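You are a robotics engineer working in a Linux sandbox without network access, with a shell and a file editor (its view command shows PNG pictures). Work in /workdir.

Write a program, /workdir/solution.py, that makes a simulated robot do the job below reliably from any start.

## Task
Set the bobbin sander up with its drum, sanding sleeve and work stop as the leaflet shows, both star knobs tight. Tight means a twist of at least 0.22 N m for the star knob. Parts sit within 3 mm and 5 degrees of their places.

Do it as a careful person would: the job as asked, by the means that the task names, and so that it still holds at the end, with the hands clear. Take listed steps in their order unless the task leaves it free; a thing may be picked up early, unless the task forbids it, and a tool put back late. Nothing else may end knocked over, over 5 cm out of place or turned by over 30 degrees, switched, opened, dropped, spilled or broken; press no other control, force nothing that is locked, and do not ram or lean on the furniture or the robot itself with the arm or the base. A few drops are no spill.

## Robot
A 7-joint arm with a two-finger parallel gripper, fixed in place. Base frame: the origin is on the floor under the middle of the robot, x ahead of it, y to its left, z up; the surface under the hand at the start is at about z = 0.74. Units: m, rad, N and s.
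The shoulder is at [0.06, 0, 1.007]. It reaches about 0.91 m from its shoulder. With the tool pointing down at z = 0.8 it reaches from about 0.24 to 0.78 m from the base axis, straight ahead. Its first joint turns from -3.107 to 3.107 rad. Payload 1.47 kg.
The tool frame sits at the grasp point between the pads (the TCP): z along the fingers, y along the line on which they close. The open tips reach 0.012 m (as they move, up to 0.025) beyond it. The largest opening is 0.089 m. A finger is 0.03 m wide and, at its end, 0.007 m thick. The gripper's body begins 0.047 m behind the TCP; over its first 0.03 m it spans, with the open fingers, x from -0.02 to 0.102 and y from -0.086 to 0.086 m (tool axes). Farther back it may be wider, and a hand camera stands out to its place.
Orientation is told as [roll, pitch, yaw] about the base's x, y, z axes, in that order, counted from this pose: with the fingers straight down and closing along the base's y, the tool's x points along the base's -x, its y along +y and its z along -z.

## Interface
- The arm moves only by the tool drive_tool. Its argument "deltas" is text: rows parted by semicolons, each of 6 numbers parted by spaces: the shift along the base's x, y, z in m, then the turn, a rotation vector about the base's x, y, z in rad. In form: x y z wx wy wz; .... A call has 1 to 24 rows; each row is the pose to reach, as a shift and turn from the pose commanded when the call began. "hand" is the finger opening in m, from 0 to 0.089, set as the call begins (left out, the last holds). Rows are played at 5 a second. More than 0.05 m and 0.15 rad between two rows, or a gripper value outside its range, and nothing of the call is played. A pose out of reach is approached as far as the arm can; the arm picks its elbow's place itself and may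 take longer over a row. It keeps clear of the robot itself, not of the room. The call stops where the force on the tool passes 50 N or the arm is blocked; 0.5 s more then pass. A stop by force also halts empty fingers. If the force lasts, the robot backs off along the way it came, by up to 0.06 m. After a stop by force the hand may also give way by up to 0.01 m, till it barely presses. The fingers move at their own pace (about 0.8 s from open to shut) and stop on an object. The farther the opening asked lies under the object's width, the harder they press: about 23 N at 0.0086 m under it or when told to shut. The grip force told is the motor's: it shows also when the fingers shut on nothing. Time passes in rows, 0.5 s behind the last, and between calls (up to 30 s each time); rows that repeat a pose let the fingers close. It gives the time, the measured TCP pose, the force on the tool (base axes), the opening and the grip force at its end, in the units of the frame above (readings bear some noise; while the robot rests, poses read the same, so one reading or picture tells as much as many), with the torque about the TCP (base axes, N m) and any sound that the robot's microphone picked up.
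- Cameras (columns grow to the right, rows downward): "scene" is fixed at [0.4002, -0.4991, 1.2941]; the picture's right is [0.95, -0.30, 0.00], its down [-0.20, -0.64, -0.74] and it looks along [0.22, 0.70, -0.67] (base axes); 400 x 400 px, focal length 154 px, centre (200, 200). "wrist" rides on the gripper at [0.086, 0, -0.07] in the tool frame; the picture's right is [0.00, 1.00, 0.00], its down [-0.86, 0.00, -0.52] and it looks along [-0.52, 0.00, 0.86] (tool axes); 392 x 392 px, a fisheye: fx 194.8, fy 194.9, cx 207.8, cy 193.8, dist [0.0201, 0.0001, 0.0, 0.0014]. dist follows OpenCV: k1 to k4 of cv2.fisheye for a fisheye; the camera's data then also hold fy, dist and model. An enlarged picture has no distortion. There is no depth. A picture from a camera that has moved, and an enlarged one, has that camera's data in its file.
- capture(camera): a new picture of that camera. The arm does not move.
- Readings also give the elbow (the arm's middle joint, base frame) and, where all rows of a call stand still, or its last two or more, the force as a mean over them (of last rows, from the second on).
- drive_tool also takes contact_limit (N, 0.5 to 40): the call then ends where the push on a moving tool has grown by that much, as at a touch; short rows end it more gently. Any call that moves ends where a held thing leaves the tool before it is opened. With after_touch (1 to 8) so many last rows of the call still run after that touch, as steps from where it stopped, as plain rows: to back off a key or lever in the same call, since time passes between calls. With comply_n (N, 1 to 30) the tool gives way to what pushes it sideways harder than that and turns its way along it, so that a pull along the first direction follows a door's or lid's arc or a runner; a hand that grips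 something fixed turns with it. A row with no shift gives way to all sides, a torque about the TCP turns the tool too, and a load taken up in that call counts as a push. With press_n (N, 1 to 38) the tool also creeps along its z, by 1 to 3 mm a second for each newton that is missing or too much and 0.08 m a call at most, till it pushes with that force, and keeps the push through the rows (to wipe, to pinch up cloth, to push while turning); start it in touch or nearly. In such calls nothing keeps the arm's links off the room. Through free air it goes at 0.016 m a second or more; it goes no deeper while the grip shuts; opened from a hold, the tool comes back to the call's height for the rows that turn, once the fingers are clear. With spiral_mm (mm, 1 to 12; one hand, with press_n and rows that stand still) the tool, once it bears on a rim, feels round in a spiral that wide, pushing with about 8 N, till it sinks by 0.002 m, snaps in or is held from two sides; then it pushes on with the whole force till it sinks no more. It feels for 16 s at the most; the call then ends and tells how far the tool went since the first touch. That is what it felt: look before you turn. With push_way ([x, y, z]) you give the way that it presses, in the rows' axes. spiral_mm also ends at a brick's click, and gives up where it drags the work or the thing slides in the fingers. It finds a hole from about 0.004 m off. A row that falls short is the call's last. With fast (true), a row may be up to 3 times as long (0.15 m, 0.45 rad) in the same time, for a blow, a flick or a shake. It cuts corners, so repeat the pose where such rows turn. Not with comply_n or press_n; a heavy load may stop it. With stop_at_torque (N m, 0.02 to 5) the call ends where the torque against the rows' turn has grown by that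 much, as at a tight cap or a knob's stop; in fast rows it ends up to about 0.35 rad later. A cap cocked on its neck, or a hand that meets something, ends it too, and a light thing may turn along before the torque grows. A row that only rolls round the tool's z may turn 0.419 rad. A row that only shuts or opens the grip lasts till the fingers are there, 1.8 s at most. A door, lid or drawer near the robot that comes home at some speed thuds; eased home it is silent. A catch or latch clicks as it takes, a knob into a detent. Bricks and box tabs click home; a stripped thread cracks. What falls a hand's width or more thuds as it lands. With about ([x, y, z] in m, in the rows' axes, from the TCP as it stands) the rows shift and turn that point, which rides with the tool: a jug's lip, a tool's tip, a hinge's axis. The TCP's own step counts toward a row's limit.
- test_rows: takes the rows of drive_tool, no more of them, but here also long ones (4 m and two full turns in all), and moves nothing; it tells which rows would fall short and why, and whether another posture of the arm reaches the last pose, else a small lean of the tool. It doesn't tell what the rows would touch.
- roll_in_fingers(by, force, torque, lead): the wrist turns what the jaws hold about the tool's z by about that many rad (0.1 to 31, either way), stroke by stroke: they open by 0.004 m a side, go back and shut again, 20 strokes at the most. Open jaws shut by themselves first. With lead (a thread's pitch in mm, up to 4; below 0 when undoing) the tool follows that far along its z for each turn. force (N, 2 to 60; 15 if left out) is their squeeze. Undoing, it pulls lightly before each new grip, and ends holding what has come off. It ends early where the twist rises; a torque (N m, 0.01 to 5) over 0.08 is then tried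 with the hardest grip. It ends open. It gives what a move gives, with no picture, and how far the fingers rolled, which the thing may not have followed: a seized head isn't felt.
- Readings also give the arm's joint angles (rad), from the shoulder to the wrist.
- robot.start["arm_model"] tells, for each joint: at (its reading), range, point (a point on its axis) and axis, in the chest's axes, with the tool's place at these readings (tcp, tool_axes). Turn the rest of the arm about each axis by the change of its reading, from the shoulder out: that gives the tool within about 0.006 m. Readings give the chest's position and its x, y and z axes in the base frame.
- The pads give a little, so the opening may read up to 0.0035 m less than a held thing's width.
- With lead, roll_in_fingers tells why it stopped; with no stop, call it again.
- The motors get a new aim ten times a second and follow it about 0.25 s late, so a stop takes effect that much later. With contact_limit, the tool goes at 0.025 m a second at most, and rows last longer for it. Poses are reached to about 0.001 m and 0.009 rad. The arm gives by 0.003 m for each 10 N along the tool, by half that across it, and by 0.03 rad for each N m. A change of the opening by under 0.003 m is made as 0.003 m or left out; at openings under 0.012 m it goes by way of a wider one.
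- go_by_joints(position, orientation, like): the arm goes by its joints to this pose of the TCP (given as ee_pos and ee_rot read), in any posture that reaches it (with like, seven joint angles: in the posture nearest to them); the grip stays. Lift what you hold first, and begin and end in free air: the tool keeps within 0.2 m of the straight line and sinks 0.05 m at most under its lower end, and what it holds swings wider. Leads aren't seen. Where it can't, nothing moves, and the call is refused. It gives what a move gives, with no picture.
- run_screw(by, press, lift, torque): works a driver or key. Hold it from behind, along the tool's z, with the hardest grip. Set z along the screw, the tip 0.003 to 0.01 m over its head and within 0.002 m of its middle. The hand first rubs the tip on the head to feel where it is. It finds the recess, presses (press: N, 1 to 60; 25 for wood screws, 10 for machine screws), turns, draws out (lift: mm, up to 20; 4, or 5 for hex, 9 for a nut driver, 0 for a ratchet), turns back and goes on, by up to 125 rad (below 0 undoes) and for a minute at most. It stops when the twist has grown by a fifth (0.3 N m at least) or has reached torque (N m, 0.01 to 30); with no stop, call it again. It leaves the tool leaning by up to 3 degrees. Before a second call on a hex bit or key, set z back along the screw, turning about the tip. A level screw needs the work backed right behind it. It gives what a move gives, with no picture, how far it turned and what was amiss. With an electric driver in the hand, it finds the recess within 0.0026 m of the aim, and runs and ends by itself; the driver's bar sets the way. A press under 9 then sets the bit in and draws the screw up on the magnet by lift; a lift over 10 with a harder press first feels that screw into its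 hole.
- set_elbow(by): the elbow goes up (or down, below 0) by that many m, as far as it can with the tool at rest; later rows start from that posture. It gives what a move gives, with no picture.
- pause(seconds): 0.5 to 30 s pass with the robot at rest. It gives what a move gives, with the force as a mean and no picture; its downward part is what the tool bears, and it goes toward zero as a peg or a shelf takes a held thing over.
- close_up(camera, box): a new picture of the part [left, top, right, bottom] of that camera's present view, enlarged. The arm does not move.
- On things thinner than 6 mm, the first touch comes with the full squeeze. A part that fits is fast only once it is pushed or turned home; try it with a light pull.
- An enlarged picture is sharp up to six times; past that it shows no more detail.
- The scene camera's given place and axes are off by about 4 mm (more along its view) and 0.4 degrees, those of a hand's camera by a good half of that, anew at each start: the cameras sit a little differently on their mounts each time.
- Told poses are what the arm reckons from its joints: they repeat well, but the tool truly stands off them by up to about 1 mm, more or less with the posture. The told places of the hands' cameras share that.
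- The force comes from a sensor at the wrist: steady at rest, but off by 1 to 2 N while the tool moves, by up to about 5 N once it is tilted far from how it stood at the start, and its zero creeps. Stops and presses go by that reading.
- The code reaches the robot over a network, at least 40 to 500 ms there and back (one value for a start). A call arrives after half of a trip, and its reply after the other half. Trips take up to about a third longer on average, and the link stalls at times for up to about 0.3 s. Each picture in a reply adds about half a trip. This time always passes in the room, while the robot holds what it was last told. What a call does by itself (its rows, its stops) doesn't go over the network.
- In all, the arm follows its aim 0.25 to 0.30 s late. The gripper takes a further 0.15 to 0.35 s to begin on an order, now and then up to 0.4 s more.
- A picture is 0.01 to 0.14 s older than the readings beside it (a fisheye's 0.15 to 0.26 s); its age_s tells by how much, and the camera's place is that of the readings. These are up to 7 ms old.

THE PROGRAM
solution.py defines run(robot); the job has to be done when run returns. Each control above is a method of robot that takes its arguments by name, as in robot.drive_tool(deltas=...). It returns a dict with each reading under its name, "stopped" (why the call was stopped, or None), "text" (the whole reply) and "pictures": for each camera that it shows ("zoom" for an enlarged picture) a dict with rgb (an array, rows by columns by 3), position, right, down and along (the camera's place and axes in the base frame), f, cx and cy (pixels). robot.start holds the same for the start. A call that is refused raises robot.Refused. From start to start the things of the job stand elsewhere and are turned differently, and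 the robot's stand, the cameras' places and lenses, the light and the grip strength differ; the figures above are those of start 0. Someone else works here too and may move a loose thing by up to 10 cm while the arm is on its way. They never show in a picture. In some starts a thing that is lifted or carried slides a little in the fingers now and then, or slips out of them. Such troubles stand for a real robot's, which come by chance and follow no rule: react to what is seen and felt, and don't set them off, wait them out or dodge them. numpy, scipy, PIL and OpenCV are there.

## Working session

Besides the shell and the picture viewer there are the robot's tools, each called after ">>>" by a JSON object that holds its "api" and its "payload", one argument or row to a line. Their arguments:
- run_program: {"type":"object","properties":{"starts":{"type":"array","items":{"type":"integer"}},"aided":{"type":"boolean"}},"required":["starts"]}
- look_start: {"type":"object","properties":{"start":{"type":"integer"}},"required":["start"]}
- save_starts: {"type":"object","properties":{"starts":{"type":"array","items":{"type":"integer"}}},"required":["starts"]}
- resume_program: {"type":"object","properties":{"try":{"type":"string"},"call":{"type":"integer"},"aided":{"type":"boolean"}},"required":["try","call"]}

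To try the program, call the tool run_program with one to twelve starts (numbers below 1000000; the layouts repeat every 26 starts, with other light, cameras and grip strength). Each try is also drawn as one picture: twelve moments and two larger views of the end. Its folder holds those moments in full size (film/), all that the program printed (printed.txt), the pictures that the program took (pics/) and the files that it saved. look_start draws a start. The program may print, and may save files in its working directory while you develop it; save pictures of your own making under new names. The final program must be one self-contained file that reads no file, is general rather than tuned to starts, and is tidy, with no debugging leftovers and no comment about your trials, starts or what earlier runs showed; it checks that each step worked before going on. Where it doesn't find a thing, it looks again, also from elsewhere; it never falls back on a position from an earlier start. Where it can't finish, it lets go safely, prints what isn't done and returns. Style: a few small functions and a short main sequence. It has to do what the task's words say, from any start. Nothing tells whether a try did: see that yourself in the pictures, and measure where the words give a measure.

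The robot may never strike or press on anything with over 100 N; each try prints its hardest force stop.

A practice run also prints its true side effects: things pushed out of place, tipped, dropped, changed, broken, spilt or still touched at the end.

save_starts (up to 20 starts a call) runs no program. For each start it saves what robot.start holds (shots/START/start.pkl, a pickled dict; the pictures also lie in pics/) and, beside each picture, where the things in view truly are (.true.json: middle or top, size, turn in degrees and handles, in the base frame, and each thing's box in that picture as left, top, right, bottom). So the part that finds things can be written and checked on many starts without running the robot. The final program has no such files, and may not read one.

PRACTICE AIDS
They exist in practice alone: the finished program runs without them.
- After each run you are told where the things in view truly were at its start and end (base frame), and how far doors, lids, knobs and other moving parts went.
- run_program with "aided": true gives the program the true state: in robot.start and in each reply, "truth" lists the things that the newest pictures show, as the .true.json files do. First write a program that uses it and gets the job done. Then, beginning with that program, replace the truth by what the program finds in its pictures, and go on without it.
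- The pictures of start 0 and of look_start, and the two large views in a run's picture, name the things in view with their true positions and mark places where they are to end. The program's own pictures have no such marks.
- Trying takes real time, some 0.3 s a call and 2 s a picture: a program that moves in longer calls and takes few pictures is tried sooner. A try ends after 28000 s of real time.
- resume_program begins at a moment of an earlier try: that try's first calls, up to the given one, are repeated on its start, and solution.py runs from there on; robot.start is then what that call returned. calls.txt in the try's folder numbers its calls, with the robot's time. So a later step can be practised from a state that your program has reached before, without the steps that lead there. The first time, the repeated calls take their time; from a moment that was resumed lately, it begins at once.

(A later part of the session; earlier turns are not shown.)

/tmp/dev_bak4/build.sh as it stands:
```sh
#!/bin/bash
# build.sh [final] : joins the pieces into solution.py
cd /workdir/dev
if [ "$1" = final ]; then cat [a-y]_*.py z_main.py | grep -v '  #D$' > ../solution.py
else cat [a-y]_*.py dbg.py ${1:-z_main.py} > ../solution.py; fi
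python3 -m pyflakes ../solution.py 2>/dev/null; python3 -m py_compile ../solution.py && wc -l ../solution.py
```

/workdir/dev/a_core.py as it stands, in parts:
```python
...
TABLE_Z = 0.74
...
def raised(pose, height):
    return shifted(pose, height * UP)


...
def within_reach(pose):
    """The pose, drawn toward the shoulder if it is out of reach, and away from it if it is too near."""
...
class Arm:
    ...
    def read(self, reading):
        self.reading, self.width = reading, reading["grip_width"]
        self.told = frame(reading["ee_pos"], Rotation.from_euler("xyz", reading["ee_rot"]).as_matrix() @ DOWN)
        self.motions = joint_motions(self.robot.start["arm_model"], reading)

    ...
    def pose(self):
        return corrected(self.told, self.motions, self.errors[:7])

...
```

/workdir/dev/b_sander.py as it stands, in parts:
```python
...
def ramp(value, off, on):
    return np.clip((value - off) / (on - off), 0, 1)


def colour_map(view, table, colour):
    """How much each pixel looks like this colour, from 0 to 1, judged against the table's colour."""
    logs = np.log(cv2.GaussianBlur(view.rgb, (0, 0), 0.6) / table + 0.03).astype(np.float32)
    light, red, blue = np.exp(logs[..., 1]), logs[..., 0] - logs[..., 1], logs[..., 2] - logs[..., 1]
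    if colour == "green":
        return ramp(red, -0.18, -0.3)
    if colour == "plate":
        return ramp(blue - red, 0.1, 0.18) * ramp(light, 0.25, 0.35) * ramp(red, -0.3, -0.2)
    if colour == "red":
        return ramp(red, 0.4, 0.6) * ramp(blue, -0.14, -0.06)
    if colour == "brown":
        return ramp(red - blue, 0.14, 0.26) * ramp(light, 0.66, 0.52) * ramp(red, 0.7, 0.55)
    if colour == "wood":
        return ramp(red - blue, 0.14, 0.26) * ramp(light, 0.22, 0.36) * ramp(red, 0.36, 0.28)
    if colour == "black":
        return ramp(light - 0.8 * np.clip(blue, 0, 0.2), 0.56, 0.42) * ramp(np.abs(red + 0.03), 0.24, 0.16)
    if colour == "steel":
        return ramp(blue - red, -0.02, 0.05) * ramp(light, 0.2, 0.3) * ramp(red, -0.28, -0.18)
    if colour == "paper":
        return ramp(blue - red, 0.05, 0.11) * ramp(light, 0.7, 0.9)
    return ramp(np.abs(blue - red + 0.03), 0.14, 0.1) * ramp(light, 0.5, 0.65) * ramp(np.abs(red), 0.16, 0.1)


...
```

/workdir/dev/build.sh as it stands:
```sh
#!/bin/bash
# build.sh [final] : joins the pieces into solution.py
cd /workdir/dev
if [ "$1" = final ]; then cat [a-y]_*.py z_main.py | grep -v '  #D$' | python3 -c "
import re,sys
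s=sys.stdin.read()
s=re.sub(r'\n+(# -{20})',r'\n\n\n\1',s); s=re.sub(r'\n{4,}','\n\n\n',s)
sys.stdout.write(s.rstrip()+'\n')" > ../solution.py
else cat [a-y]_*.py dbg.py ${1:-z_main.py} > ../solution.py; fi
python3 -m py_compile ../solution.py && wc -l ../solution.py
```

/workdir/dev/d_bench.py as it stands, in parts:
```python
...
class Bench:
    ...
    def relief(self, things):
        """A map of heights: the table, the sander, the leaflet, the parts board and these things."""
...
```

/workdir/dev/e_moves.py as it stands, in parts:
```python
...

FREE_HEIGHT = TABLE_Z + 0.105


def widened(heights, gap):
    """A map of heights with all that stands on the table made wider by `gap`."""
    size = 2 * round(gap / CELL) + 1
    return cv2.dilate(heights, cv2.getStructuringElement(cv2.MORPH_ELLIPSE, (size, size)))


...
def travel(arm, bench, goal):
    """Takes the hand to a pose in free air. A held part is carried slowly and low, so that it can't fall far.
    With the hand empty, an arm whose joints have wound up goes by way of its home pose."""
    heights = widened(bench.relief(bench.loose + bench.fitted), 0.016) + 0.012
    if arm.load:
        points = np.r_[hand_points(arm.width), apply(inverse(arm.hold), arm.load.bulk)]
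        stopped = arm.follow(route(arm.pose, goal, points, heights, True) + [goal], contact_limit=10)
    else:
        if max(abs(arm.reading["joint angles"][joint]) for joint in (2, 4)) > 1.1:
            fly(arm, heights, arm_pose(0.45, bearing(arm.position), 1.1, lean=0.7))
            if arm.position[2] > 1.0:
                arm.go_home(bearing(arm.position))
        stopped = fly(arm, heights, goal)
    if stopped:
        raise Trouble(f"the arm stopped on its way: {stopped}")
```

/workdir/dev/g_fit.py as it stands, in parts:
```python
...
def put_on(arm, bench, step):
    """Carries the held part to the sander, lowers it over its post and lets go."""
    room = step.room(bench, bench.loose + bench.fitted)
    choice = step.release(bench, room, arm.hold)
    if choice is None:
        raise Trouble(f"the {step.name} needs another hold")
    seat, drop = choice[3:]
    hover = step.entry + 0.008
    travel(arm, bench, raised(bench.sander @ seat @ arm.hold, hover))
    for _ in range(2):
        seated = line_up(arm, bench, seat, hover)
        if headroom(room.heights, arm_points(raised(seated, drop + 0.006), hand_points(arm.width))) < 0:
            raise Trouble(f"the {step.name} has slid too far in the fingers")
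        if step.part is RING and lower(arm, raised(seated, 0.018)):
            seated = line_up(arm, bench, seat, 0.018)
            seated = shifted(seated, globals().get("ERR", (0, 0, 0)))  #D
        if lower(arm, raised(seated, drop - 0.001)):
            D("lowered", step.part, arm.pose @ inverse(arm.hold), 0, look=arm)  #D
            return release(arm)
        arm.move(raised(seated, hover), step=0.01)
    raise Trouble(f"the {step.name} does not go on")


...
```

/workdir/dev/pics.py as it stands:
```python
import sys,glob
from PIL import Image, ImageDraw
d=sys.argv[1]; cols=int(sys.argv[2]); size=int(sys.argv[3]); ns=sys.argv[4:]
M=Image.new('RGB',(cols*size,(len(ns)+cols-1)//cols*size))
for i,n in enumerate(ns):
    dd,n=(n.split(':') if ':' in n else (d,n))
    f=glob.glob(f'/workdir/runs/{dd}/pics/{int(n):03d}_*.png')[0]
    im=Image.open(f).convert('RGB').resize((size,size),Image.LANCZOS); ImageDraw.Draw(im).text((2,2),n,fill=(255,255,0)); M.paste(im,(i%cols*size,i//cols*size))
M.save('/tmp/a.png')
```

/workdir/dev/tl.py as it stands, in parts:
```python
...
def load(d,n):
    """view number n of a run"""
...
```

View /tmp/a.png

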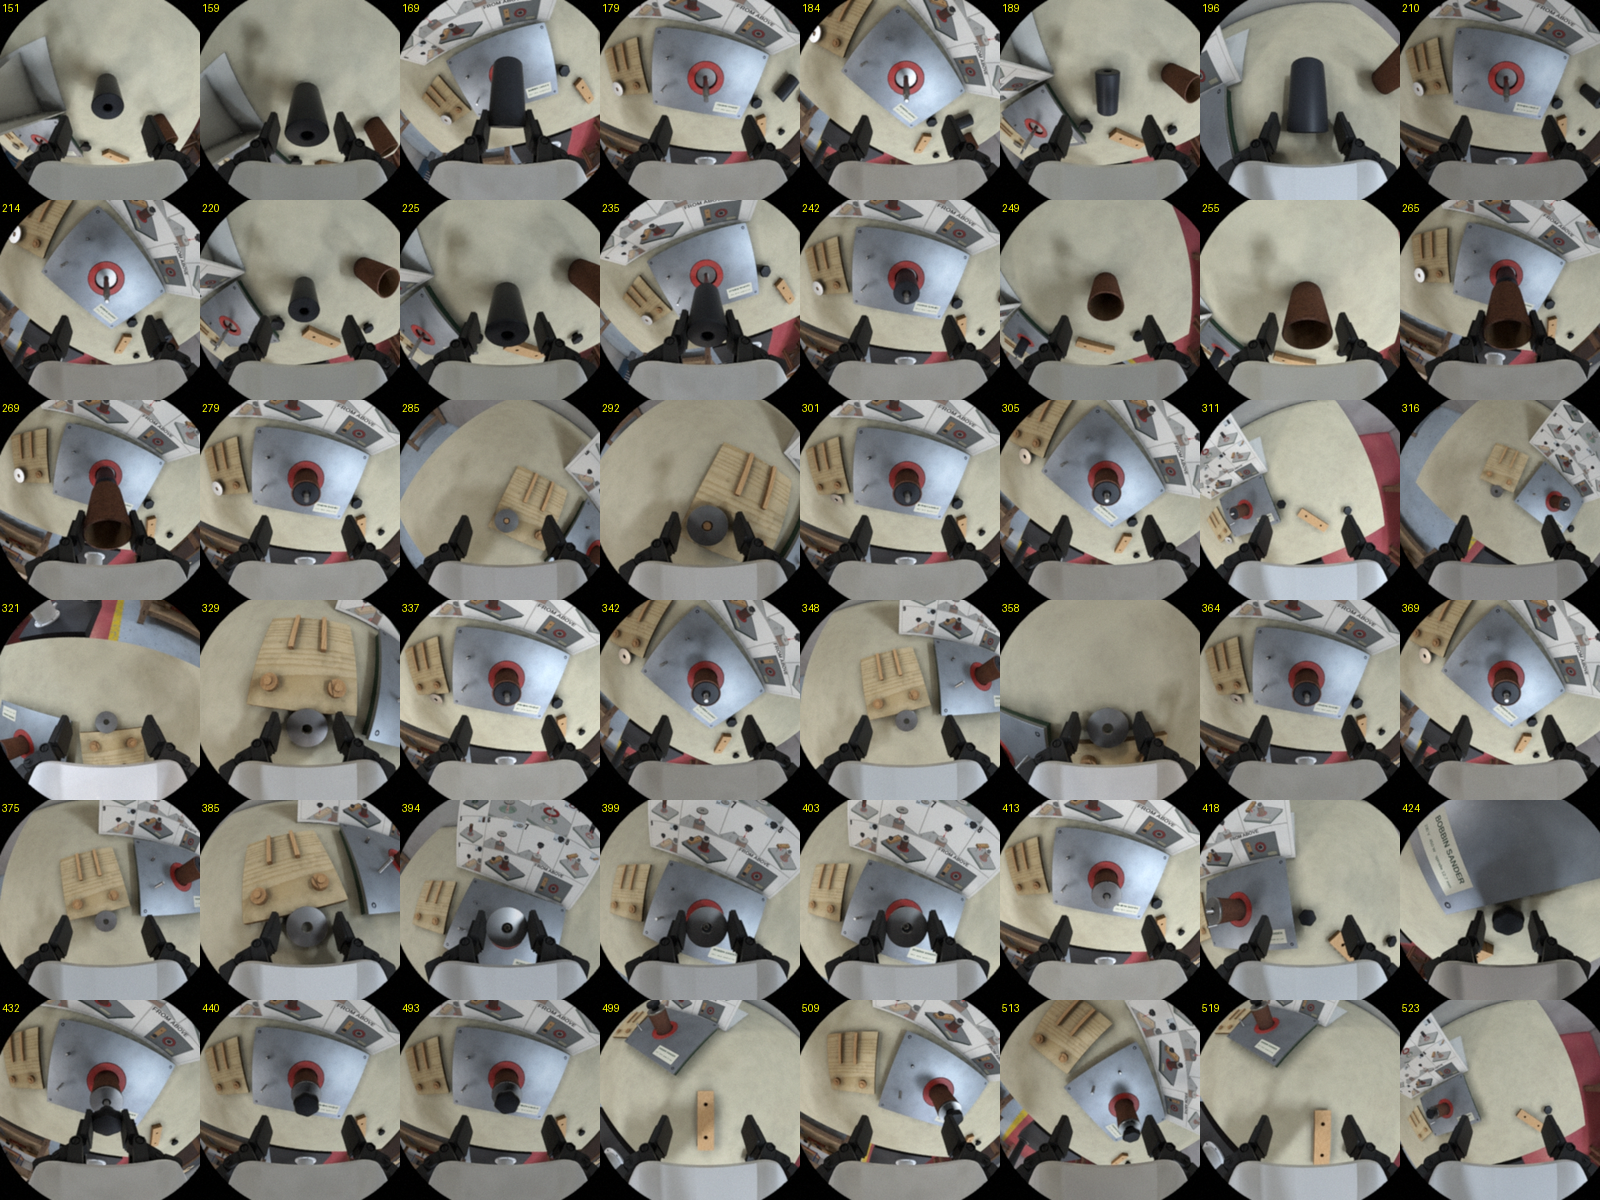

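```bash
cd /workdir && python3 - <<'EOF'
import re,glob,numpy as np
for f in sorted(glob.glob('runs/0[2-3]*/log.txt'))+sorted(glob.glob('runs/01[5-9]*/log.txt')):
    for l in open(f):
        m=re.search(r'held (.*?) @(\d+).*q=([\d.]+).*off=\[(.*?)\] rot=\[(.*?)\]',l)
        if m:
            off=np.array(m[4].split(),float); rot=np.array(m[5].split(),float)
            if np.abs(off).max()>3 or np.abs(rot[:2]).max()>4: print(f.split('/')[1],m[1],m[2],m[3],off,rot)
EOF
python3 dev/pics.py 030_start26 4 400 159 160 169 170 029_start23:$(ls runs/029_start23/pics | grep png | sed -n 1p | cut -c1-3) 2>/dev/null; grep -n "" runs/030_start26/calls.txt | sed -n 140,160p | tr '\n' ';'
```

```text
020_start10 star knob 304 0.93 [1.9 0.2 1.7] [-0.6  4.1 -0.3]
020_start10 star knob 519 0.80 [ 2.   0.  -0.9] [-0.1  4.4  0.4]
020_start12 washer 54 0.67 [0.9 0.  5.2] [0.3 0.2 0. ]
020_start12 rubber drum 172 0.86 [2.2 0.3 3.5] [ 0.1  0.5 -0. ]
020_start12 sanding sleeve 207 0.87 [4.1 0.2 3.5] [-0.2  0.3 -0. ]
020_start12 washer 247 0.89 [ 1.6 -0.2  5.7] [-0.3 -0.4 -0. ]
020_start12 star knob 283 0.85 [ 0.8 -0.1  1.5] [0.1 4.6 0.3]
020_start12 star knob 433 0.98 [0.5 0.1 1.8] [-0.4  6.2 -0. ]
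020_start13 star knob 356 0.90 [ 2.1 -0.1  1.1] [0.5 4.3 1. ]
020_start14 washer 61 0.84 [ 5.2 -0.8  5.5] [ 0.2  0.2 -0. ]
020_start14 washer 66 0.79 [-4.4  0.4 -7.2] [ -1.1 -15.5   0.2]
020_start15 star knob 358 1.00 [ 0.7 -0.2  0.6] [0.  6.1 0.3]
020_start7 star knob 262 0.97 [ 1.8 -0.1  0.8] [-0.2  6.  -0.3]
020_start8 star knob 381 1.00 [ 1.  -0.5  0.4] [0.2 6.3 0.1]
028_start9 work stop 363 0.93 [-0.8 -0.  -4.5] [-0.  -0.9 -0.2]
015_start3 throat ring 95 0.83 [-1.  -0.6 -5.6] [-1.4 -0.   0. ]
016_start3 sanding sleeve 163 0.76 [ 0.7  0.  -6. ] [ 0.2  0.5 -0. ]
016_start5 washer 59 0.83 [-0.6  0.3 -0.3] [-0.2 -5.   0. ]
016_start5 sanding sleeve 173 0.81 [-1.7  0.7 -6.9] [ 0.3 -0.8 -0. ]
140:140 274.1 s pause;141:141 274.2 s capture;142:142 274.7 s close_up;143:143 289.9 s drive_tool;144:144 291.5 s drive_tool;145:145 293.0 s drive_tool;146:146 295.3 s drive_tool;147:147 296.3 s drive_tool;148:148 300.8 s drive_tool;149:149 301.9 s pause;150:150 302.1 s capture;151:151 302.4 s close_up;152:152 305.0 s drive_tool;153:153 306.2 s pause;154:154 306.4 s capture;155:155 306.7 s close_up;156:156 312.9 s drive_tool;157:157 314.1 s pause;158:158 315.3 s pause;159:159 315.5 s capture;160:160 316.9 s close_up;
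```

```bash
cd /workdir && python3 dev/pics.py 030_start31 6 266 316 317 322 323 333 334 338 339 342 343 353 354 357 358 361 362 367 368 375 376 382 386 392 396; sed -n 288,345p runs/030_start31/calls.txt | tr '\n' ';'
```

```text
288 701.1 s drive_tool;289 702.1 s pause;290 703.2 s pause;291 704.2 s pause;292 704.3 s capture;293 704.6 s close_up;294 705.4 s drive_tool;295 706.5 s pause;296 707.5 s pause;297 707.6 s capture;298 707.9 s close_up;299 708.7 s drive_tool;300 709.8 s pause;301 709.8 s capture;302 710.1 s close_up;303 712.6 s drive_tool;304 714.6 s drive_tool;305 715.9 s drive_tool;306 719.6 s drive_tool;307 721.0 s go_by_joints;308 724.0 s drive_tool;309 725.1 s pause;310 726.1 s pause;311 726.2 s capture;312 726.3 s close_up;313 728.5 s drive_tool;314 729.6 s pause;315 729.6 s capture;316 729.7 s close_up;317 732.2 s drive_tool;318 733.2 s pause;319 733.3 s capture;320 733.4 s close_up;321 738.2 s drive_tool;322 741.6 s drive_tool;323 742.6 s pause;324 743.7 s pause;325 743.7 s capture;326 743.9 s close_up;327 746.8 s drive_tool;328 749.2 s drive_tool;329 753.6 s drive_tool;330 754.7 s pause;331 755.7 s pause;332 755.8 s capture;333 755.9 s close_up;334 757.8 s drive_tool;335 762.6 s drive_tool;336 766.2 s drive_tool;337 767.2 s pause;338 768.3 s pause;339 768.3 s capture;340 768.4 s close_up;341 771.0 s drive_tool;342 772.1 s pause;343 772.2 s capture;344 772.3 s close_up;345 777.6 s drive_tool;
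```

View /tmp/a.png

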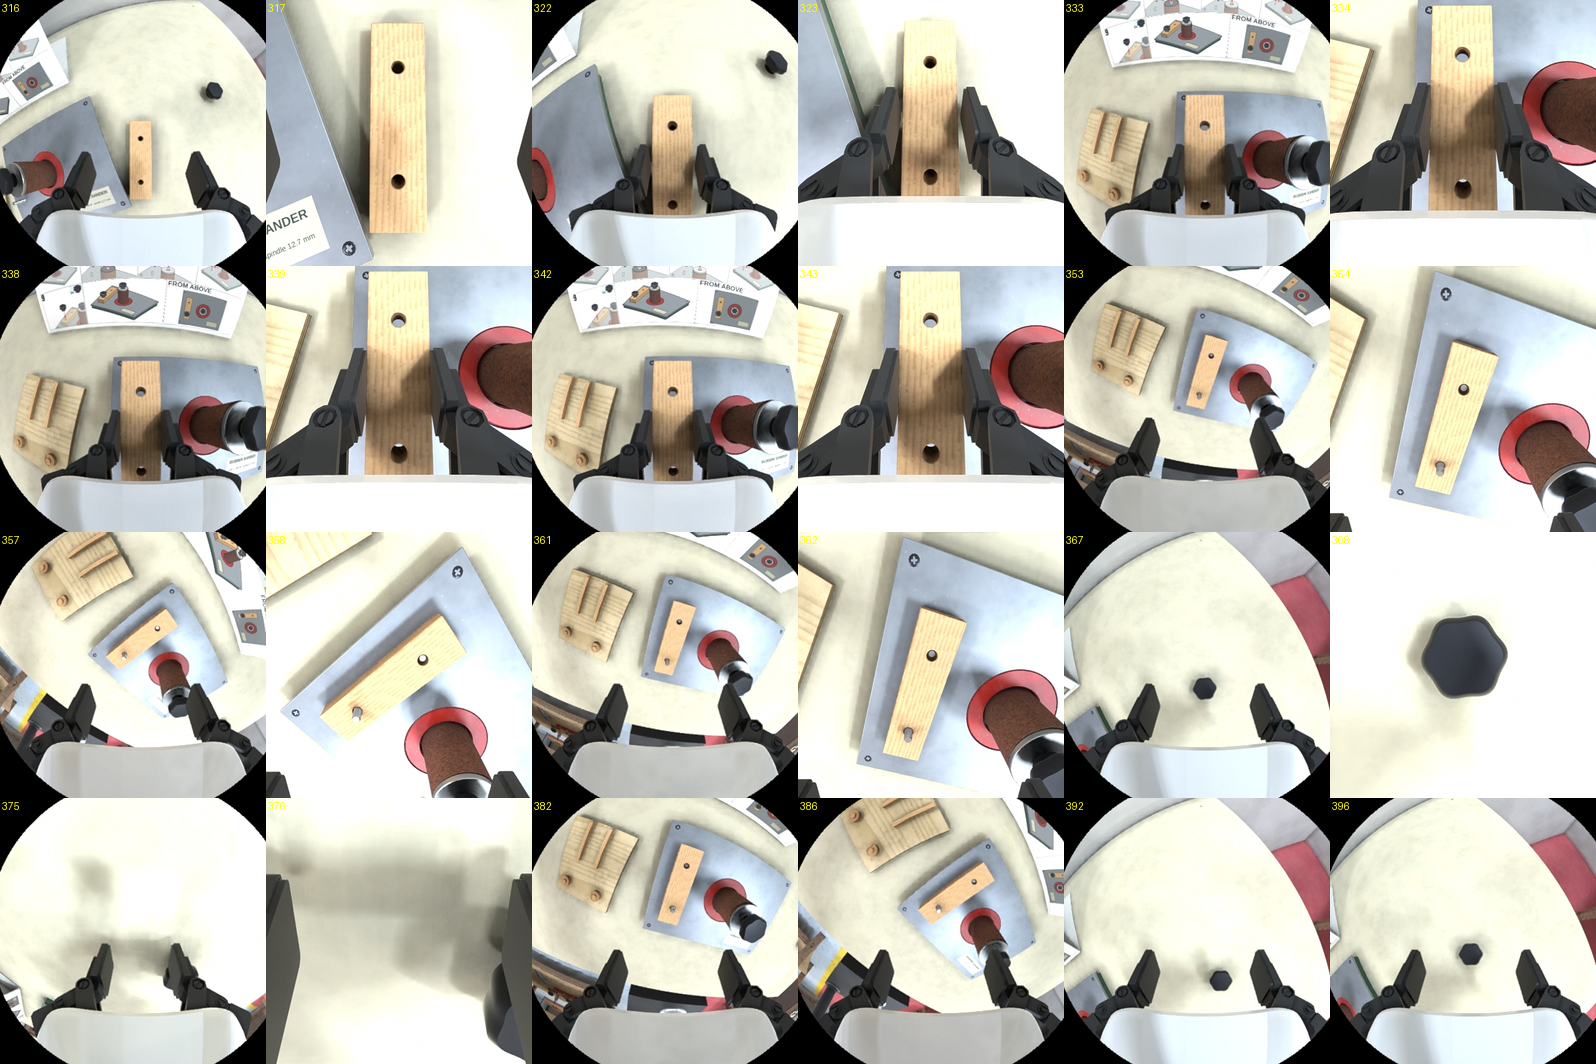

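```bash
cd /workdir && grep -A1 -E "check " runs/031_start31/log.txt | cut -c1-150; echo; python3 - <<'EOF'
import re,glob,numpy as np
rows={}
for f in sorted(glob.glob('runs/02[0-8]*/log.txt')+glob.glob('runs/03*/log.txt')):
    ls=open(f).read().split('\n')
    for i,l in enumerate(ls):
        m=re.search(r'check (.*?) @(\d+).*q=([\d.]+).*err=\[(.*?)\]',l)
        if m:
            err=np.array(m[4].split(),float); c=float(ls[i+1].split()[-1])
            rows.setdefault(m[1],[]).append((np.linalg.norm(err)<12,float(m[3]),c,f.split('/')[1],m[2]))
for k,v in rows.items():
    pos=sorted([x for x in v if x[0]],key=lambda x:x[1]+x[2]); neg=sorted([x for x in v if not x[0]],key=lambda x:-x[1]-x[2])
    print(k,len(pos),len(neg)); print('  +',[x[1:] for x in pos[:6]]); print('  -',[x[1:] for x in neg[:4]])
EOF
```

```text
    check washer @70 [0.6036 0.06   0.7495] q=0.63 tilt=[-0.1 -0. ] off=[-1.9 -0.3 -3.4] rot=[ 0.  -0.1 -0. ] | true [0.605, 0.06, 0.753] tilt 0 yaw -
    colour 1.0
--
    check throat ring @106 [0.6053 0.0603 0.7621] q=0.92 tilt=[ 0.1 -0. ] off=[-0.2 -0.1  0.2] rot=[ 0.   0.1 -0. ] | true [0.605, 0.06, 0.762] tilt 0
    colour 0.93
--
    check throat ring @116 [0.6051 0.0601 0.7621] q=0.90 tilt=[0.1 0. ] off=[-0.3 -0.1  0.1] rot=[-0.   0.1  0. ] | true [0.605, 0.06, 0.762] tilt 0 y
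    colour 0.93
--
    check rubber drum @145 [0.6053 0.0599 0.8008] q=0.87 tilt=[-0. -0.] off=[-0.2 -0.2 -0.3] rot=[ 0. -0. -0.] | true [0.605, 0.06, 0.801] tilt 0 yaw 
    colour 0.56
--
    check sanding sleeve @177 [0.605  0.0605 0.7993] q=0.92 tilt=[-0.3 -0. ] off=[-0.6  0.3 -1.7] rot=[ 0.  -0.3  0. ] | true [0.605, 0.061, 0.801] ti
    colour 0.66
--
    check washer @211 [0.6057 0.0601 0.8495] q=0.82 tilt=[-0.2  0. ] off=[ 0.2 -0.2  0.6] rot=[-0.  -0.2  0. ] | true [0.605, 0.06, 0.849] tilt 0 yaw 
    colour 1.0
--
    check star knob @245 [0.6064 0.0606 0.8742] q=0.79 tilt=[-0.  0.] off=[0.9 0.2 8.7] rot=[-0.  -0.  -0.2] | true [0.605, 0.06, 0.873] tilt 0 yaw 0.
    colour 1.0
--
    check star knob @292 [0.6062 0.0602 0.8661] q=0.75 tilt=[ 0. -0.] off=[ 0.5 -0.1  0.6] rot=[ 0.   0.  23.2] | true [0.605, 0.06, 0.865] tilt 0 yaw
    colour 1.0
--
    check work stop @324 [0.6041 0.1602 0.7744] q=0.95 tilt=[0.  0.1] off=[-1.4 -0.2 -3.2] rot=[-0.1  0.   0.1] | true [0.606, 0.161, 0.777] tilt 0 ya
    colour 0.09
--
    check work stop @328 [0.6056 0.1601 0.7754] q=0.86 tilt=[0.  0.1] off=[ 0.2 -0.5 -2.2] rot=[-0.1  0.  -0. ] | true [0.606, 0.161, 0.777] tilt 0 ya
    colour 0.36
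--
    check star knob @363 [0.5679 0.1605 0.8094] q=0.85 tilt=[-0. -0.] off=[ 0.4 -0.1  7.1] rot=[ 0.  -0.  18.1] | true [0.567, 0.16, 0.809] tilt 0 yaw
    colour 1.0
--
    check star knob @411 [0.5683 0.1603 0.8026] q=0.86 tilt=[-0.  0.] off=[0.7 0.3 0.7] rot=[-0.  -0.  15.5] | true [0.567, 0.16, 0.801] tilt 0 yaw -1
    colour 1.0

washer 39 16
  + [(0.58, 1.0, '020_start10', '97'), (0.59, 1.0, '020_start13', '75'), (0.59, 1.0, '028_start9', '104'), (0.6, 1.0, '020_start12', '98'), (0.6, 1.0, '020_start9', '78'), (0.6, 1.0, '028_start11', '77')]
  - [(0.29, 0.68, '028_start11', '307'), (0.32, 0.64, '028_start11', '383'), (0.32, 0.62, '028_start11', '343'), (0.3, 0.57, '028_start11', '379')]
throat ring 40 6
  + [(0.74, 0.93, '028_start19', '113'), (0.75, 0.94, '028_start16', '127'), (0.78, 0.94, '028_start16', '116'), (0.82, 0.94, '020_start14', '241'), (0.83, 0.94, '031_start26', '126'), (0.85, 0.93, '028_start0', '118')]
  - [(0.69, 0.0, '031_start27', '107'), (0.68, 0.0, '031_start27', '103'), (0.61, 0.0, '028_start11', '104'), (0.61, 0.0, '028_start11', '108')]
rubber drum 20 26
  + [(0.8, 0.57, '028_start11', '238'), (0.82, 0.55, '028_start17', '214'), (0.8, 0.57, '028_start19', '153'), (0.82, 0.56, '020_start7', '166'), (0.82, 0.57, '020_start10', '175'), (0.82, 0.57, '028_start14', '168')]
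  - [(0.19, 0.14, '021_start9', '93'), (0.2, 0.11, '021_start9', '73'), (0.19, 0.12, '021_start9', '130'), (0.19, 0.1, '021_start9', '23')]
sanding sleeve 21 0
  + [(0.92, 0.66, '031_start31', '177'), (0.93, 0.68, '028_start0', '182'), (0.95, 0.67, '028_start18', '185'), (0.95, 0.67, '031_start24', '172'), (0.92, 0.7, '031_start26', '190'), (0.94, 0.69, '028_start19', '184')]
  - []
star knob 76 12
  + [(0.64, 1.0, '020_start14', '427'), (0.64, 1.0, '028_start14', '317'), (0.65, 1.0, '028_start19', '293'), (0.66, 1.0, '020_start8', '319'), (0.66, 1.0, '031_start27', '331'), (0.69, 1.0, '028_start17', '376')]
  - [(0.26, 0.01, '025_start14', '358'), (0.26, 0.0, '025_start14', '397'), (0.26, 0.0, '025_start14', '431'), (0.18, 0.08, '028_start16', '251')]
work stop 19 52
  + [(0.95, 0.09, '031_start31', '324'), (0.86, 0.36, '031_start31', '328'), (0.6, 1.0, '031_start26', '340'), (0.62, 0.99, '028_start0', '441'), (0.63, 1.0, '020_start13', '335'), (0.63, 1.0, '028_start9', '381')]
  - [(0.07, 0.0, '020_start10', '431'), (0.07, 0.0, '020_start14', '595'), (0.07, 0.0, '022_start14', '28'), (0.07, 0.0, '028_start0', '362')]
```

>>> {"api": "save_starts", "payload": {
  "starts": [1021,1022,1023,1024,1025,1026,1027,1028,1029,1030,1031,1032,1033,1034,1035,1036,1037,1038,1039,1040]
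}}

```text
shots/1021: start.pkl, pics/000_scene.true.json, pics/000_wrist.true.json
shots/1022: start.pkl, pics/000_scene.true.json, pics/000_wrist.true.json
shots/1023: start.pkl, pics/000_scene.true.json, pics/000_wrist.true.json
shots/1024: start.pkl, pics/000_scene.true.json, pics/000_wrist.true.json
shots/1025: start.pkl, pics/000_scene.true.json, pics/000_wrist.true.json
shots/1026: start.pkl, pics/000_scene.true.json, pics/000_wrist.true.json
shots/1027: start.pkl, pics/000_scene.true.json, pics/000_wrist.true.json
shots/1028: start.pkl, pics/000_scene.true.json, pics/000_wrist.true.json
shots/1029: start.pkl, pics/000_scene.true.json, pics/000_wrist.true.json
shots/1030: start.pkl, pics/000_scene.true.json, pics/000_wrist.true.json
shots/1031: start.pkl, pics/000_scene.true.json, pics/000_wrist.true.json
shots/1032: start.pkl, pics/000_scene.true.json, pics/000_wrist.true.json
shots/1033: start.pkl, pics/000_scene.true.json, pics/000_wrist.true.json
shots/1034: start.pkl, pics/000_scene.true.json, pics/000_wrist.true.json
shots/1035: start.pkl, pics/000_scene.true.json, pics/000_wrist.true.json
shots/1036: start.pkl, pics/000_scene.true.json, pics/000_wrist.true.json
shots/1037: start.pkl, pics/000_scene.true.json, pics/000_wrist.true.json
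shots/1038: start.pkl, pics/000_scene.true.json, pics/000_wrist.true.json
shots/1039: start.pkl, pics/000_scene.true.json, pics/000_wrist.true.json
shots/1040: start.pkl, pics/000_scene.true.json, pics/000_wrist.true.json
```

>>> {"api": "save_starts", "payload": {
  "starts": [1041,1042,1043,1044,1045,1046,1047,1048,1049,1050,1051,1052,1053,1054,1055,1056,1057,1058,1059,1060]
}}

```text
shots/1041: start.pkl, pics/000_scene.true.json, pics/000_wrist.true.json
shots/1042: start.pkl, pics/000_scene.true.json, pics/000_wrist.true.json
shots/1043: start.pkl, pics/000_scene.true.json, pics/000_wrist.true.json
shots/1044: start.pkl, pics/000_scene.true.json, pics/000_wrist.true.json
shots/1045: start.pkl, pics/000_scene.true.json, pics/000_wrist.true.json
shots/1046: start.pkl, pics/000_scene.true.json, pics/000_wrist.true.json
shots/1047: start.pkl, pics/000_scene.true.json, pics/000_wrist.true.json
shots/1048: start.pkl, pics/000_scene.true.json, pics/000_wrist.true.json
shots/1049: start.pkl, pics/000_scene.true.json, pics/000_wrist.true.json
shots/1050: start.pkl, pics/000_scene.true.json, pics/000_wrist.true.json
shots/1051: start.pkl, pics/000_scene.true.json, pics/000_wrist.true.json
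shots/1052: start.pkl, pics/000_scene.true.json, pics/000_wrist.true.json
shots/1053: start.pkl, pics/000_scene.true.json, pics/000_wrist.true.json
shots/1054: start.pkl, pics/000_scene.true.json, pics/000_wrist.true.json
shots/1055: start.pkl, pics/000_scene.true.json, pics/000_wrist.true.json
shots/1056: start.pkl, pics/000_scene.true.json, pics/000_wrist.true.json
shots/1057: start.pkl, pics/000_scene.true.json, pics/000_wrist.true.json
shots/1058: start.pkl, pics/000_scene.true.json, pics/000_wrist.true.json
shots/1059: start.pkl, pics/000_scene.true.json, pics/000_wrist.true.json
shots/1060: start.pkl, pics/000_scene.true.json, pics/000_wrist.true.json
```

>>> {"api": "save_starts", "payload": {
  "starts": [1061,1062,1063,1064,1065,1066,1067,1068,1069,1070,1071,1072,1073,1074,1075,1076,1077,1078,1079,1080]
}}

```text
shots/1061: start.pkl, pics/000_scene.true.json, pics/000_wrist.true.json
shots/1062: start.pkl, pics/000_scene.true.json, pics/000_wrist.true.json
shots/1063: start.pkl, pics/000_scene.true.json, pics/000_wrist.true.json
shots/1064: start.pkl, pics/000_scene.true.json, pics/000_wrist.true.json
shots/1065: start.pkl, pics/000_scene.true.json, pics/000_wrist.true.json
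shots/1066: start.pkl, pics/000_scene.true.json, pics/000_wrist.true.json
shots/1067: start.pkl, pics/000_scene.true.json, pics/000_wrist.true.json
shots/1068: start.pkl, pics/000_scene.true.json, pics/000_wrist.true.json
shots/1069: start.pkl, pics/000_scene.true.json, pics/000_wrist.true.json
shots/1070: start.pkl, pics/000_scene.true.json, pics/000_wrist.true.json
shots/1071: start.pkl, pics/000_scene.true.json, pics/000_wrist.true.json
shots/1072: start.pkl, pics/000_scene.true.json, pics/000_wrist.true.json
shots/1073: start.pkl, pics/000_scene.true.json, pics/000_wrist.true.json
shots/1074: start.pkl, pics/000_scene.true.json, pics/000_wrist.true.json
shots/1075: start.pkl, pics/000_scene.true.json, pics/000_wrist.true.json
shots/1076: start.pkl, pics/000_scene.true.json, pics/000_wrist.true.json
shots/1077: start.pkl, pics/000_scene.true.json, pics/000_wrist.true.json
shots/1078: start.pkl, pics/000_scene.true.json, pics/000_wrist.true.json
shots/1079: start.pkl, pics/000_scene.true.json, pics/000_wrist.true.json
shots/1080: start.pkl, pics/000_scene.true.json, pics/000_wrist.true.json
```

>>> {"api": "save_starts", "payload": {
  "starts": [1081,1082,1083,1084,1085,1086,1087,1088,1089,1090,1091,1092,1093,1094,1095,1096,1097,1098,1099,31]
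}}

```text
shots/1081: start.pkl, pics/000_scene.true.json, pics/000_wrist.true.json
shots/1082: start.pkl, pics/000_scene.true.json, pics/000_wrist.true.json
shots/1083: start.pkl, pics/000_scene.true.json, pics/000_wrist.true.json
shots/1084: start.pkl, pics/000_scene.true.json, pics/000_wrist.true.json
shots/1085: start.pkl, pics/000_scene.true.json, pics/000_wrist.true.json
shots/1086: start.pkl, pics/000_scene.true.json, pics/000_wrist.true.json
shots/1087: start.pkl, pics/000_scene.true.json, pics/000_wrist.true.json
shots/1088: start.pkl, pics/000_scene.true.json, pics/000_wrist.true.json
shots/1089: start.pkl, pics/000_scene.true.json, pics/000_wrist.true.json
shots/1090: start.pkl, pics/000_scene.true.json, pics/000_wrist.true.json
shots/1091: start.pkl, pics/000_scene.true.json, pics/000_wrist.true.json
shots/1092: start.pkl, pics/000_scene.true.json, pics/000_wrist.true.json
shots/1093: start.pkl, pics/000_scene.true.json, pics/000_wrist.true.json
shots/1094: start.pkl, pics/000_scene.true.json, pics/000_wrist.true.json
shots/1095: start.pkl, pics/000_scene.true.json, pics/000_wrist.true.json
shots/1096: start.pkl, pics/000_scene.true.json, pics/000_wrist.true.json
shots/1097: start.pkl, pics/000_scene.true.json, pics/000_wrist.true.json
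shots/1098: start.pkl, pics/000_scene.true.json, pics/000_wrist.true.json
shots/1099: start.pkl, pics/000_scene.true.json, pics/000_wrist.true.json
shots/31: start.pkl, pics/000_scene.true.json, pics/000_wrist.true.json
```

```bash
cd /workdir && cat > /tmp/an2.py <<'EOF'
import pickle,glob,os,numpy as np,cv2
from PIL import Image, ImageDraw
rows=[]
for d in glob.glob('/workdir/shots/*'):
    s=int(os.path.basename(d)); st=pickle.load(open(d+'/start.pkl','rb'))
    im=st['pictures']['wrist']['rgb'].astype(np.float32)
    yy,xx=np.mgrid[:392,:392]; m=(np.hypot(xx-207,yy-194)<170)&(yy<250)
    px=im[m]; px=px[px.min(1)>70]
    tint=np.log(px[:,::2]/px[:,1:2]); sub=tint[::50]
    votes=[np.sum(np.abs(sub-o).max(1)<0.025) for o in sub]
    t=np.median(px[np.abs(tint-sub[np.argmax(votes)]).max(1)<0.035],0)
    g=im.mean(2); hp=g-cv2.GaussianBlur(g,(0,0),1.0)
    rows.append((s,*t,np.log(t[0]/t[1]),np.log(t[2]/t[1]),np.median(np.abs(hp[m])),np.percentile(np.abs(hp[m]),99.5),(im[m].max(1)>252).mean(),im[m].mean()))
rows=np.array(rows); np.set_printoptions(precision=3,suppress=True,linewidth=160)
for k,name in ((9,'mean'),(8,'clip'),(4,'r/g'),(5,'b/g'),(6,'grain'),(7,'sharp')):
    o=rows[np.argsort(rows[:,k])]
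    print(name,[(int(r[0]),round(r[k],2)) for r in o[:6]],'median',round(np.median(rows[:,k]),2),[(int(r[0]),round(r[k],2)) for r in o[-6:]])
print(rows[rows[:,0]==31])
o=rows[np.argsort(rows[:,9])]
cols,size=12,130
M=Image.new('RGB',(cols*size,(len(o)+cols-1)//cols*size))
for i,r in enumerate(o):
    st=pickle.load(open('/workdir/shots/%d/start.pkl'%r[0],'rb'))
    im=Image.fromarray(st['pictures']['wrist']['rgb']).resize((size,size),Image.LANCZOS); ImageDraw.Draw(im).text((2,2),str(int(r[0])),fill=(255,255,0)); M.paste(im,(i%cols*size,i//cols*size))
M.save('/tmp/a.png')
EOF
python3 /tmp/an2.py
```

```text
mean [(1093, np.float64(92.54)), (1031, np.float64(111.12)), (1020, np.float64(118.89)), (1083, np.float64(119.91)), (1090, np.float64(120.43)), (1081, np.float64(122.04))] median 148.38 [(1038, np.float64(177.36)), (1015, np.float64(178.3)), (1048, np.float64(179.74)), (1089, np.float64(180.63)), (4, np.float64(184.58)), (31, np.float64(207.42))]
clip [(1096, np.float64(0.0)), (3, np.float64(0.0)), (1040, np.float64(0.0)), (1095, np.float64(0.0)), (1076, np.float64(0.0)), (1030, np.float64(0.0))] median 0.0 [(1048, np.float64(0.01)), (1063, np.float64(0.01)), (1087, np.float64(0.01)), (1089, np.float64(0.01)), (1013, np.float64(0.02)), (31, np.float64(0.26))]
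r/g [(1039, np.float64(-0.07)), (1079, np.float64(-0.06)), (1083, np.float64(-0.06)), (1055, np.float64(-0.06)), (1, np.float64(-0.04)), (1027, np.float64(-0.04))] median 0.01 [(1086, np.float64(0.06)), (1010, np.float64(0.06)), (3, np.float64(0.06)), (10, np.float64(0.07)), (1094, np.float64(0.07)), (11, np.float64(0.07))]
b/g [(1094, np.float64(-0.19)), (1010, np.float64(-0.19)), (1085, np.float64(-0.19)), (10, np.float64(-0.18)), (2, np.float64(-0.18)), (1026, np.float64(-0.18))] median -0.12 [(1092, np.float64(-0.06)), (1016, np.float64(-0.06)), (1096, np.float64(-0.06)), (1055, np.float64(-0.06)), (1074, np.float64(-0.05)), (1039, np.float64(-0.05))]
grain [(1011, np.float64(0.45)), (1017, np.float64(0.5)), (1090, np.float64(0.5)), (1026, np.float64(0.51)), (1004, np.float64(0.53)), (1032, np.float64(0.53))] median 0.84 [(1020, np.float64(1.36)), (17, np.float64(1.37)), (1037, np.float64(1.4)), (1031, np.float64(1.46)), (1, np.float64(1.46)), (19, np.float64(1.51))]
sharp [(1081, np.float64(8.95)), (1085, np.float64(10.64)), (1012, np.float64(10.78)), (1094, np.float64(10.83)), (1021, np.float64(10.96)), (1011, np.float64(10.97))] median 18.54 [(1053, np.float64(29.12)), (0, np.float64(29.17)), (1078, np.float64(29.21)), (3, np.float64(29.42)), (31, np.float64(29.79)), (1015, np.float64(34.33))]
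[[ 31.    242.    241.    218.      0.004  -0.1     0.585  29.79    0.255 207.425]]
```

View /tmp/a.png

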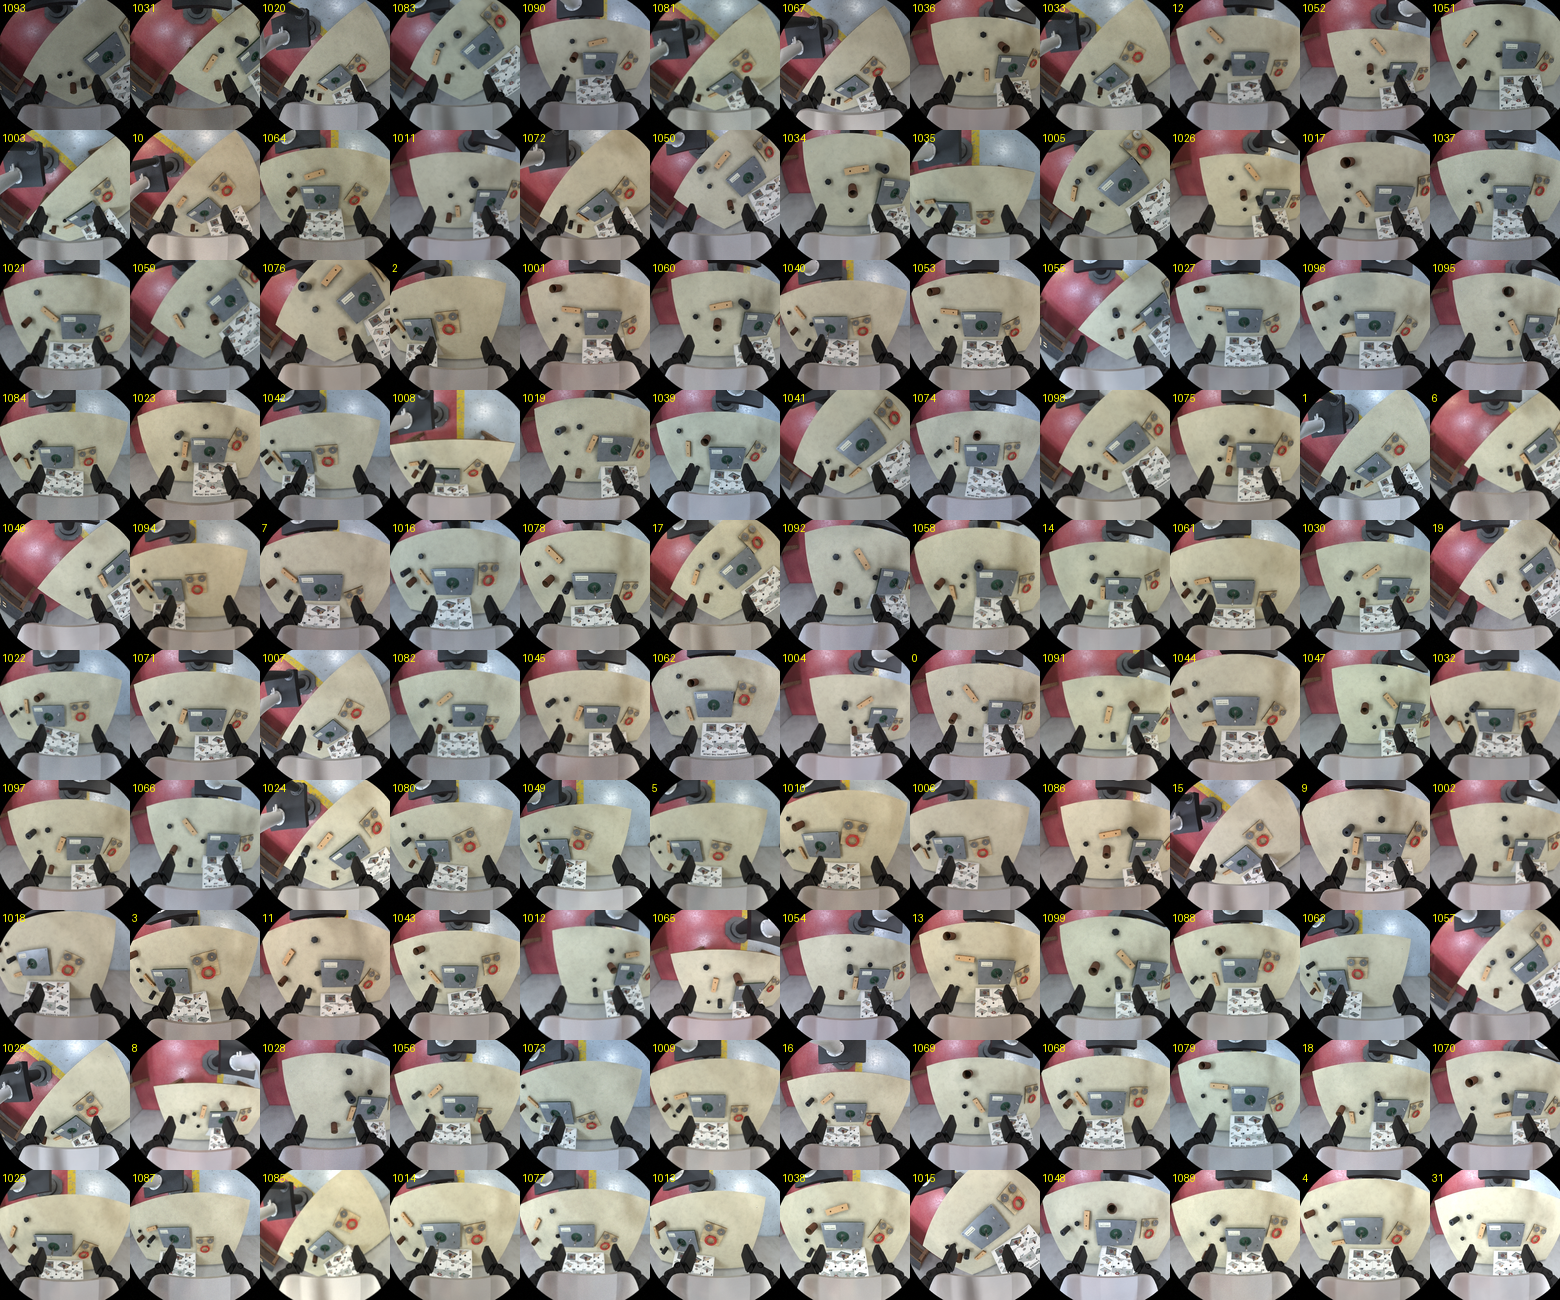

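```bash
cd /workdir && cat dev/tl.py | head -40; python3 - <<'EOF'
p='dev/b_sander.py'; s=open(p).read()
old='''        return ramp(red - blue, 0.14, 0.26) * ramp(light, 0.22, 0.36) * ramp(red, 0.36, 0.28)
'''
new='''        glare = ramp(view.rgb[..., 0], 245, 254)
        return ramp(red - blue + 0.1 * glare, 0.14, 0.26) * ramp(light, 0.22, 0.36) * ramp(red, 0.36, 0.28)
'''
assert old in s; open(p,'w').write(s.replace(old,new))
p='dev/e_moves.py'; s=open(p).read()
old='''    """Takes the hand to a pose in free air. A held part is carried slowly and low, so that it can't fall far.
    With the hand empty, an arm whose joints have wound up goes by way of its home pose."""
    heights = widened(bench.relief(bench.loose + bench.fitted), 0.016) + 0.012
'''
new='''    """Takes the hand to a pose in free air. A held part is carried slowly and low, so that it can't fall far, but
    with room to slide. With the hand empty, an arm whose joints have wound up goes by way of its home pose."""
    heights = widened(bench.relief(bench.loose + bench.fitted), 0.016) + (CARRY_GAP if arm.load else 0.012)
'''
assert old in s; s=s.replace(old,new)
s=s.replace("FREE_HEIGHT = TABLE_Z + 0.105\n","FREE_HEIGHT = TABLE_Z + 0.105\nCARRY_GAP = 0.02\n")
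open(p,'w').write(s)
p='dev/g_fit.py'; s=open(p).read()
old='''    travel(arm, bench, raised(bench.sander @ seat @ arm.hold, hover))
'''
new='''    travel(arm, bench, within_reach(raised(bench.sander @ seat @ arm.hold, step.entry + CARRY_GAP)))
'''
assert old in s; s=s.replace(old,new); open(p,'w').write(s)
EOF
dev/build.sh
```

```text
import pickle,glob,json,os,re,time
from PIL import Image, ImageDraw
_src=''.join(open('/workdir/dev/'+f).read() for f in sorted(os.listdir('/workdir/dev')) if re.match(r'[a-y]_.*\.py$',f))
exec(compile(_src,'src','exec'))
np.set_printoptions(precision=2,suppress=True,linewidth=200)
CAMT=None
def loadpic(f):
    p=json.load(open(f[:-4]+'.json')); p['rgb']=np.array(Image.open(f).convert('RGB')); return p
def runviews(d):
    """views of a run in order, with readings and truth"""
    fs=[f for f in sorted(glob.glob(d+'/pics/*.png'),key=lambda f:int(os.path.basename(f).split('_')[0])) if not os.path.basename(f).startswith('000')]
    ps=sorted(glob.glob(d+'/pic*.pkl'),key=lambda f:int(re.findall(r'(\d+)\.pkl',f)[0])); data=pickle.load(open(d+'/data.pkl','rb')); out={}
    assert len(fs)==len(ps),(len(fs),len(ps))
    for f,p in zip(fs,ps):
        q=pickle.load(open(p,'rb')); r=q['reading']
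        H=frame(r['ee_pos'],Rotation.from_euler('xyz',r['ee_rot']).as_matrix()@DOWN)
        v=View(loadpic(f),data['mount'],H,r['grip_width']); v.truth=q['truth']; v.file=f; v.call=int(re.findall(r'(\d+)\.pkl',p)[0])
        out[int(os.path.basename(f).split('_')[0])]=v
    return out,data
NAMES={'drum washer':WASHER,'throat ring':RING,'rubber drum':DRUM,'sanding sleeve':SLEEVE,'star knob':KNOB,'work stop':STOP}
def tpose(t): return frame(t['centre'],np.radians(t['yaw']+(90 if t['name']=='work stop' else 0))*UP)
def draw(v,items,k=2,text=''):
    im=Image.fromarray(v.rgb.astype(np.uint8)).resize((len(v.rgb)*k,)*2,Image.BICUBIC); D=ImageDraw.Draw(im)
    for part,pose,*c in items:
        p,n=contour(v,part,pose)
        for u in v.project(apply(pose,p))*k: D.rectangle([u[0]-.5,u[1]-.5,u[0]+.5,u[1]+.5],fill=c[0] if c else (0,255,0))
    D.text((2,2),text,fill=(255,255,0)); return im
def sheet(ims,cols,f='/tmp/a.png',size=None):
    if size: ims=[i.resize((size,size),Image.LANCZOS) for i in ims]
    w=ims[0].size[0]; M=Image.new('RGB',(w*cols,w*((len(ims)+cols-1)//cols)))
    for i,im in enumerate(ims): M.paste(im,(i%cols*w,i//cols*w))
    M.save(f)
def tilt(T): return np.degrees(T[:2,2])
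def hand_from(p):
    axes=np.array([p['right'],p['down'],p['along']]).T
    cam=frame([0.086,0,-0.07],Rotation.from_matrix(np.array([[0,1,0],[-0.857,0,-0.515],[-0.515,0,0.857]]).T).as_matrix())
    return frame(p['position'],Rotation.from_matrix(axes).as_matrix())@inverse(cam)
def views006(s):
    d=f'/workdir/runs/006_start{s}'; data=pickle.load(open(d+'/data.pkl','rb')); out=[]
    for f in sorted(glob.glob(d+'/pics/*_wrist.png'))[1:]:
1547 ../solution.py
```

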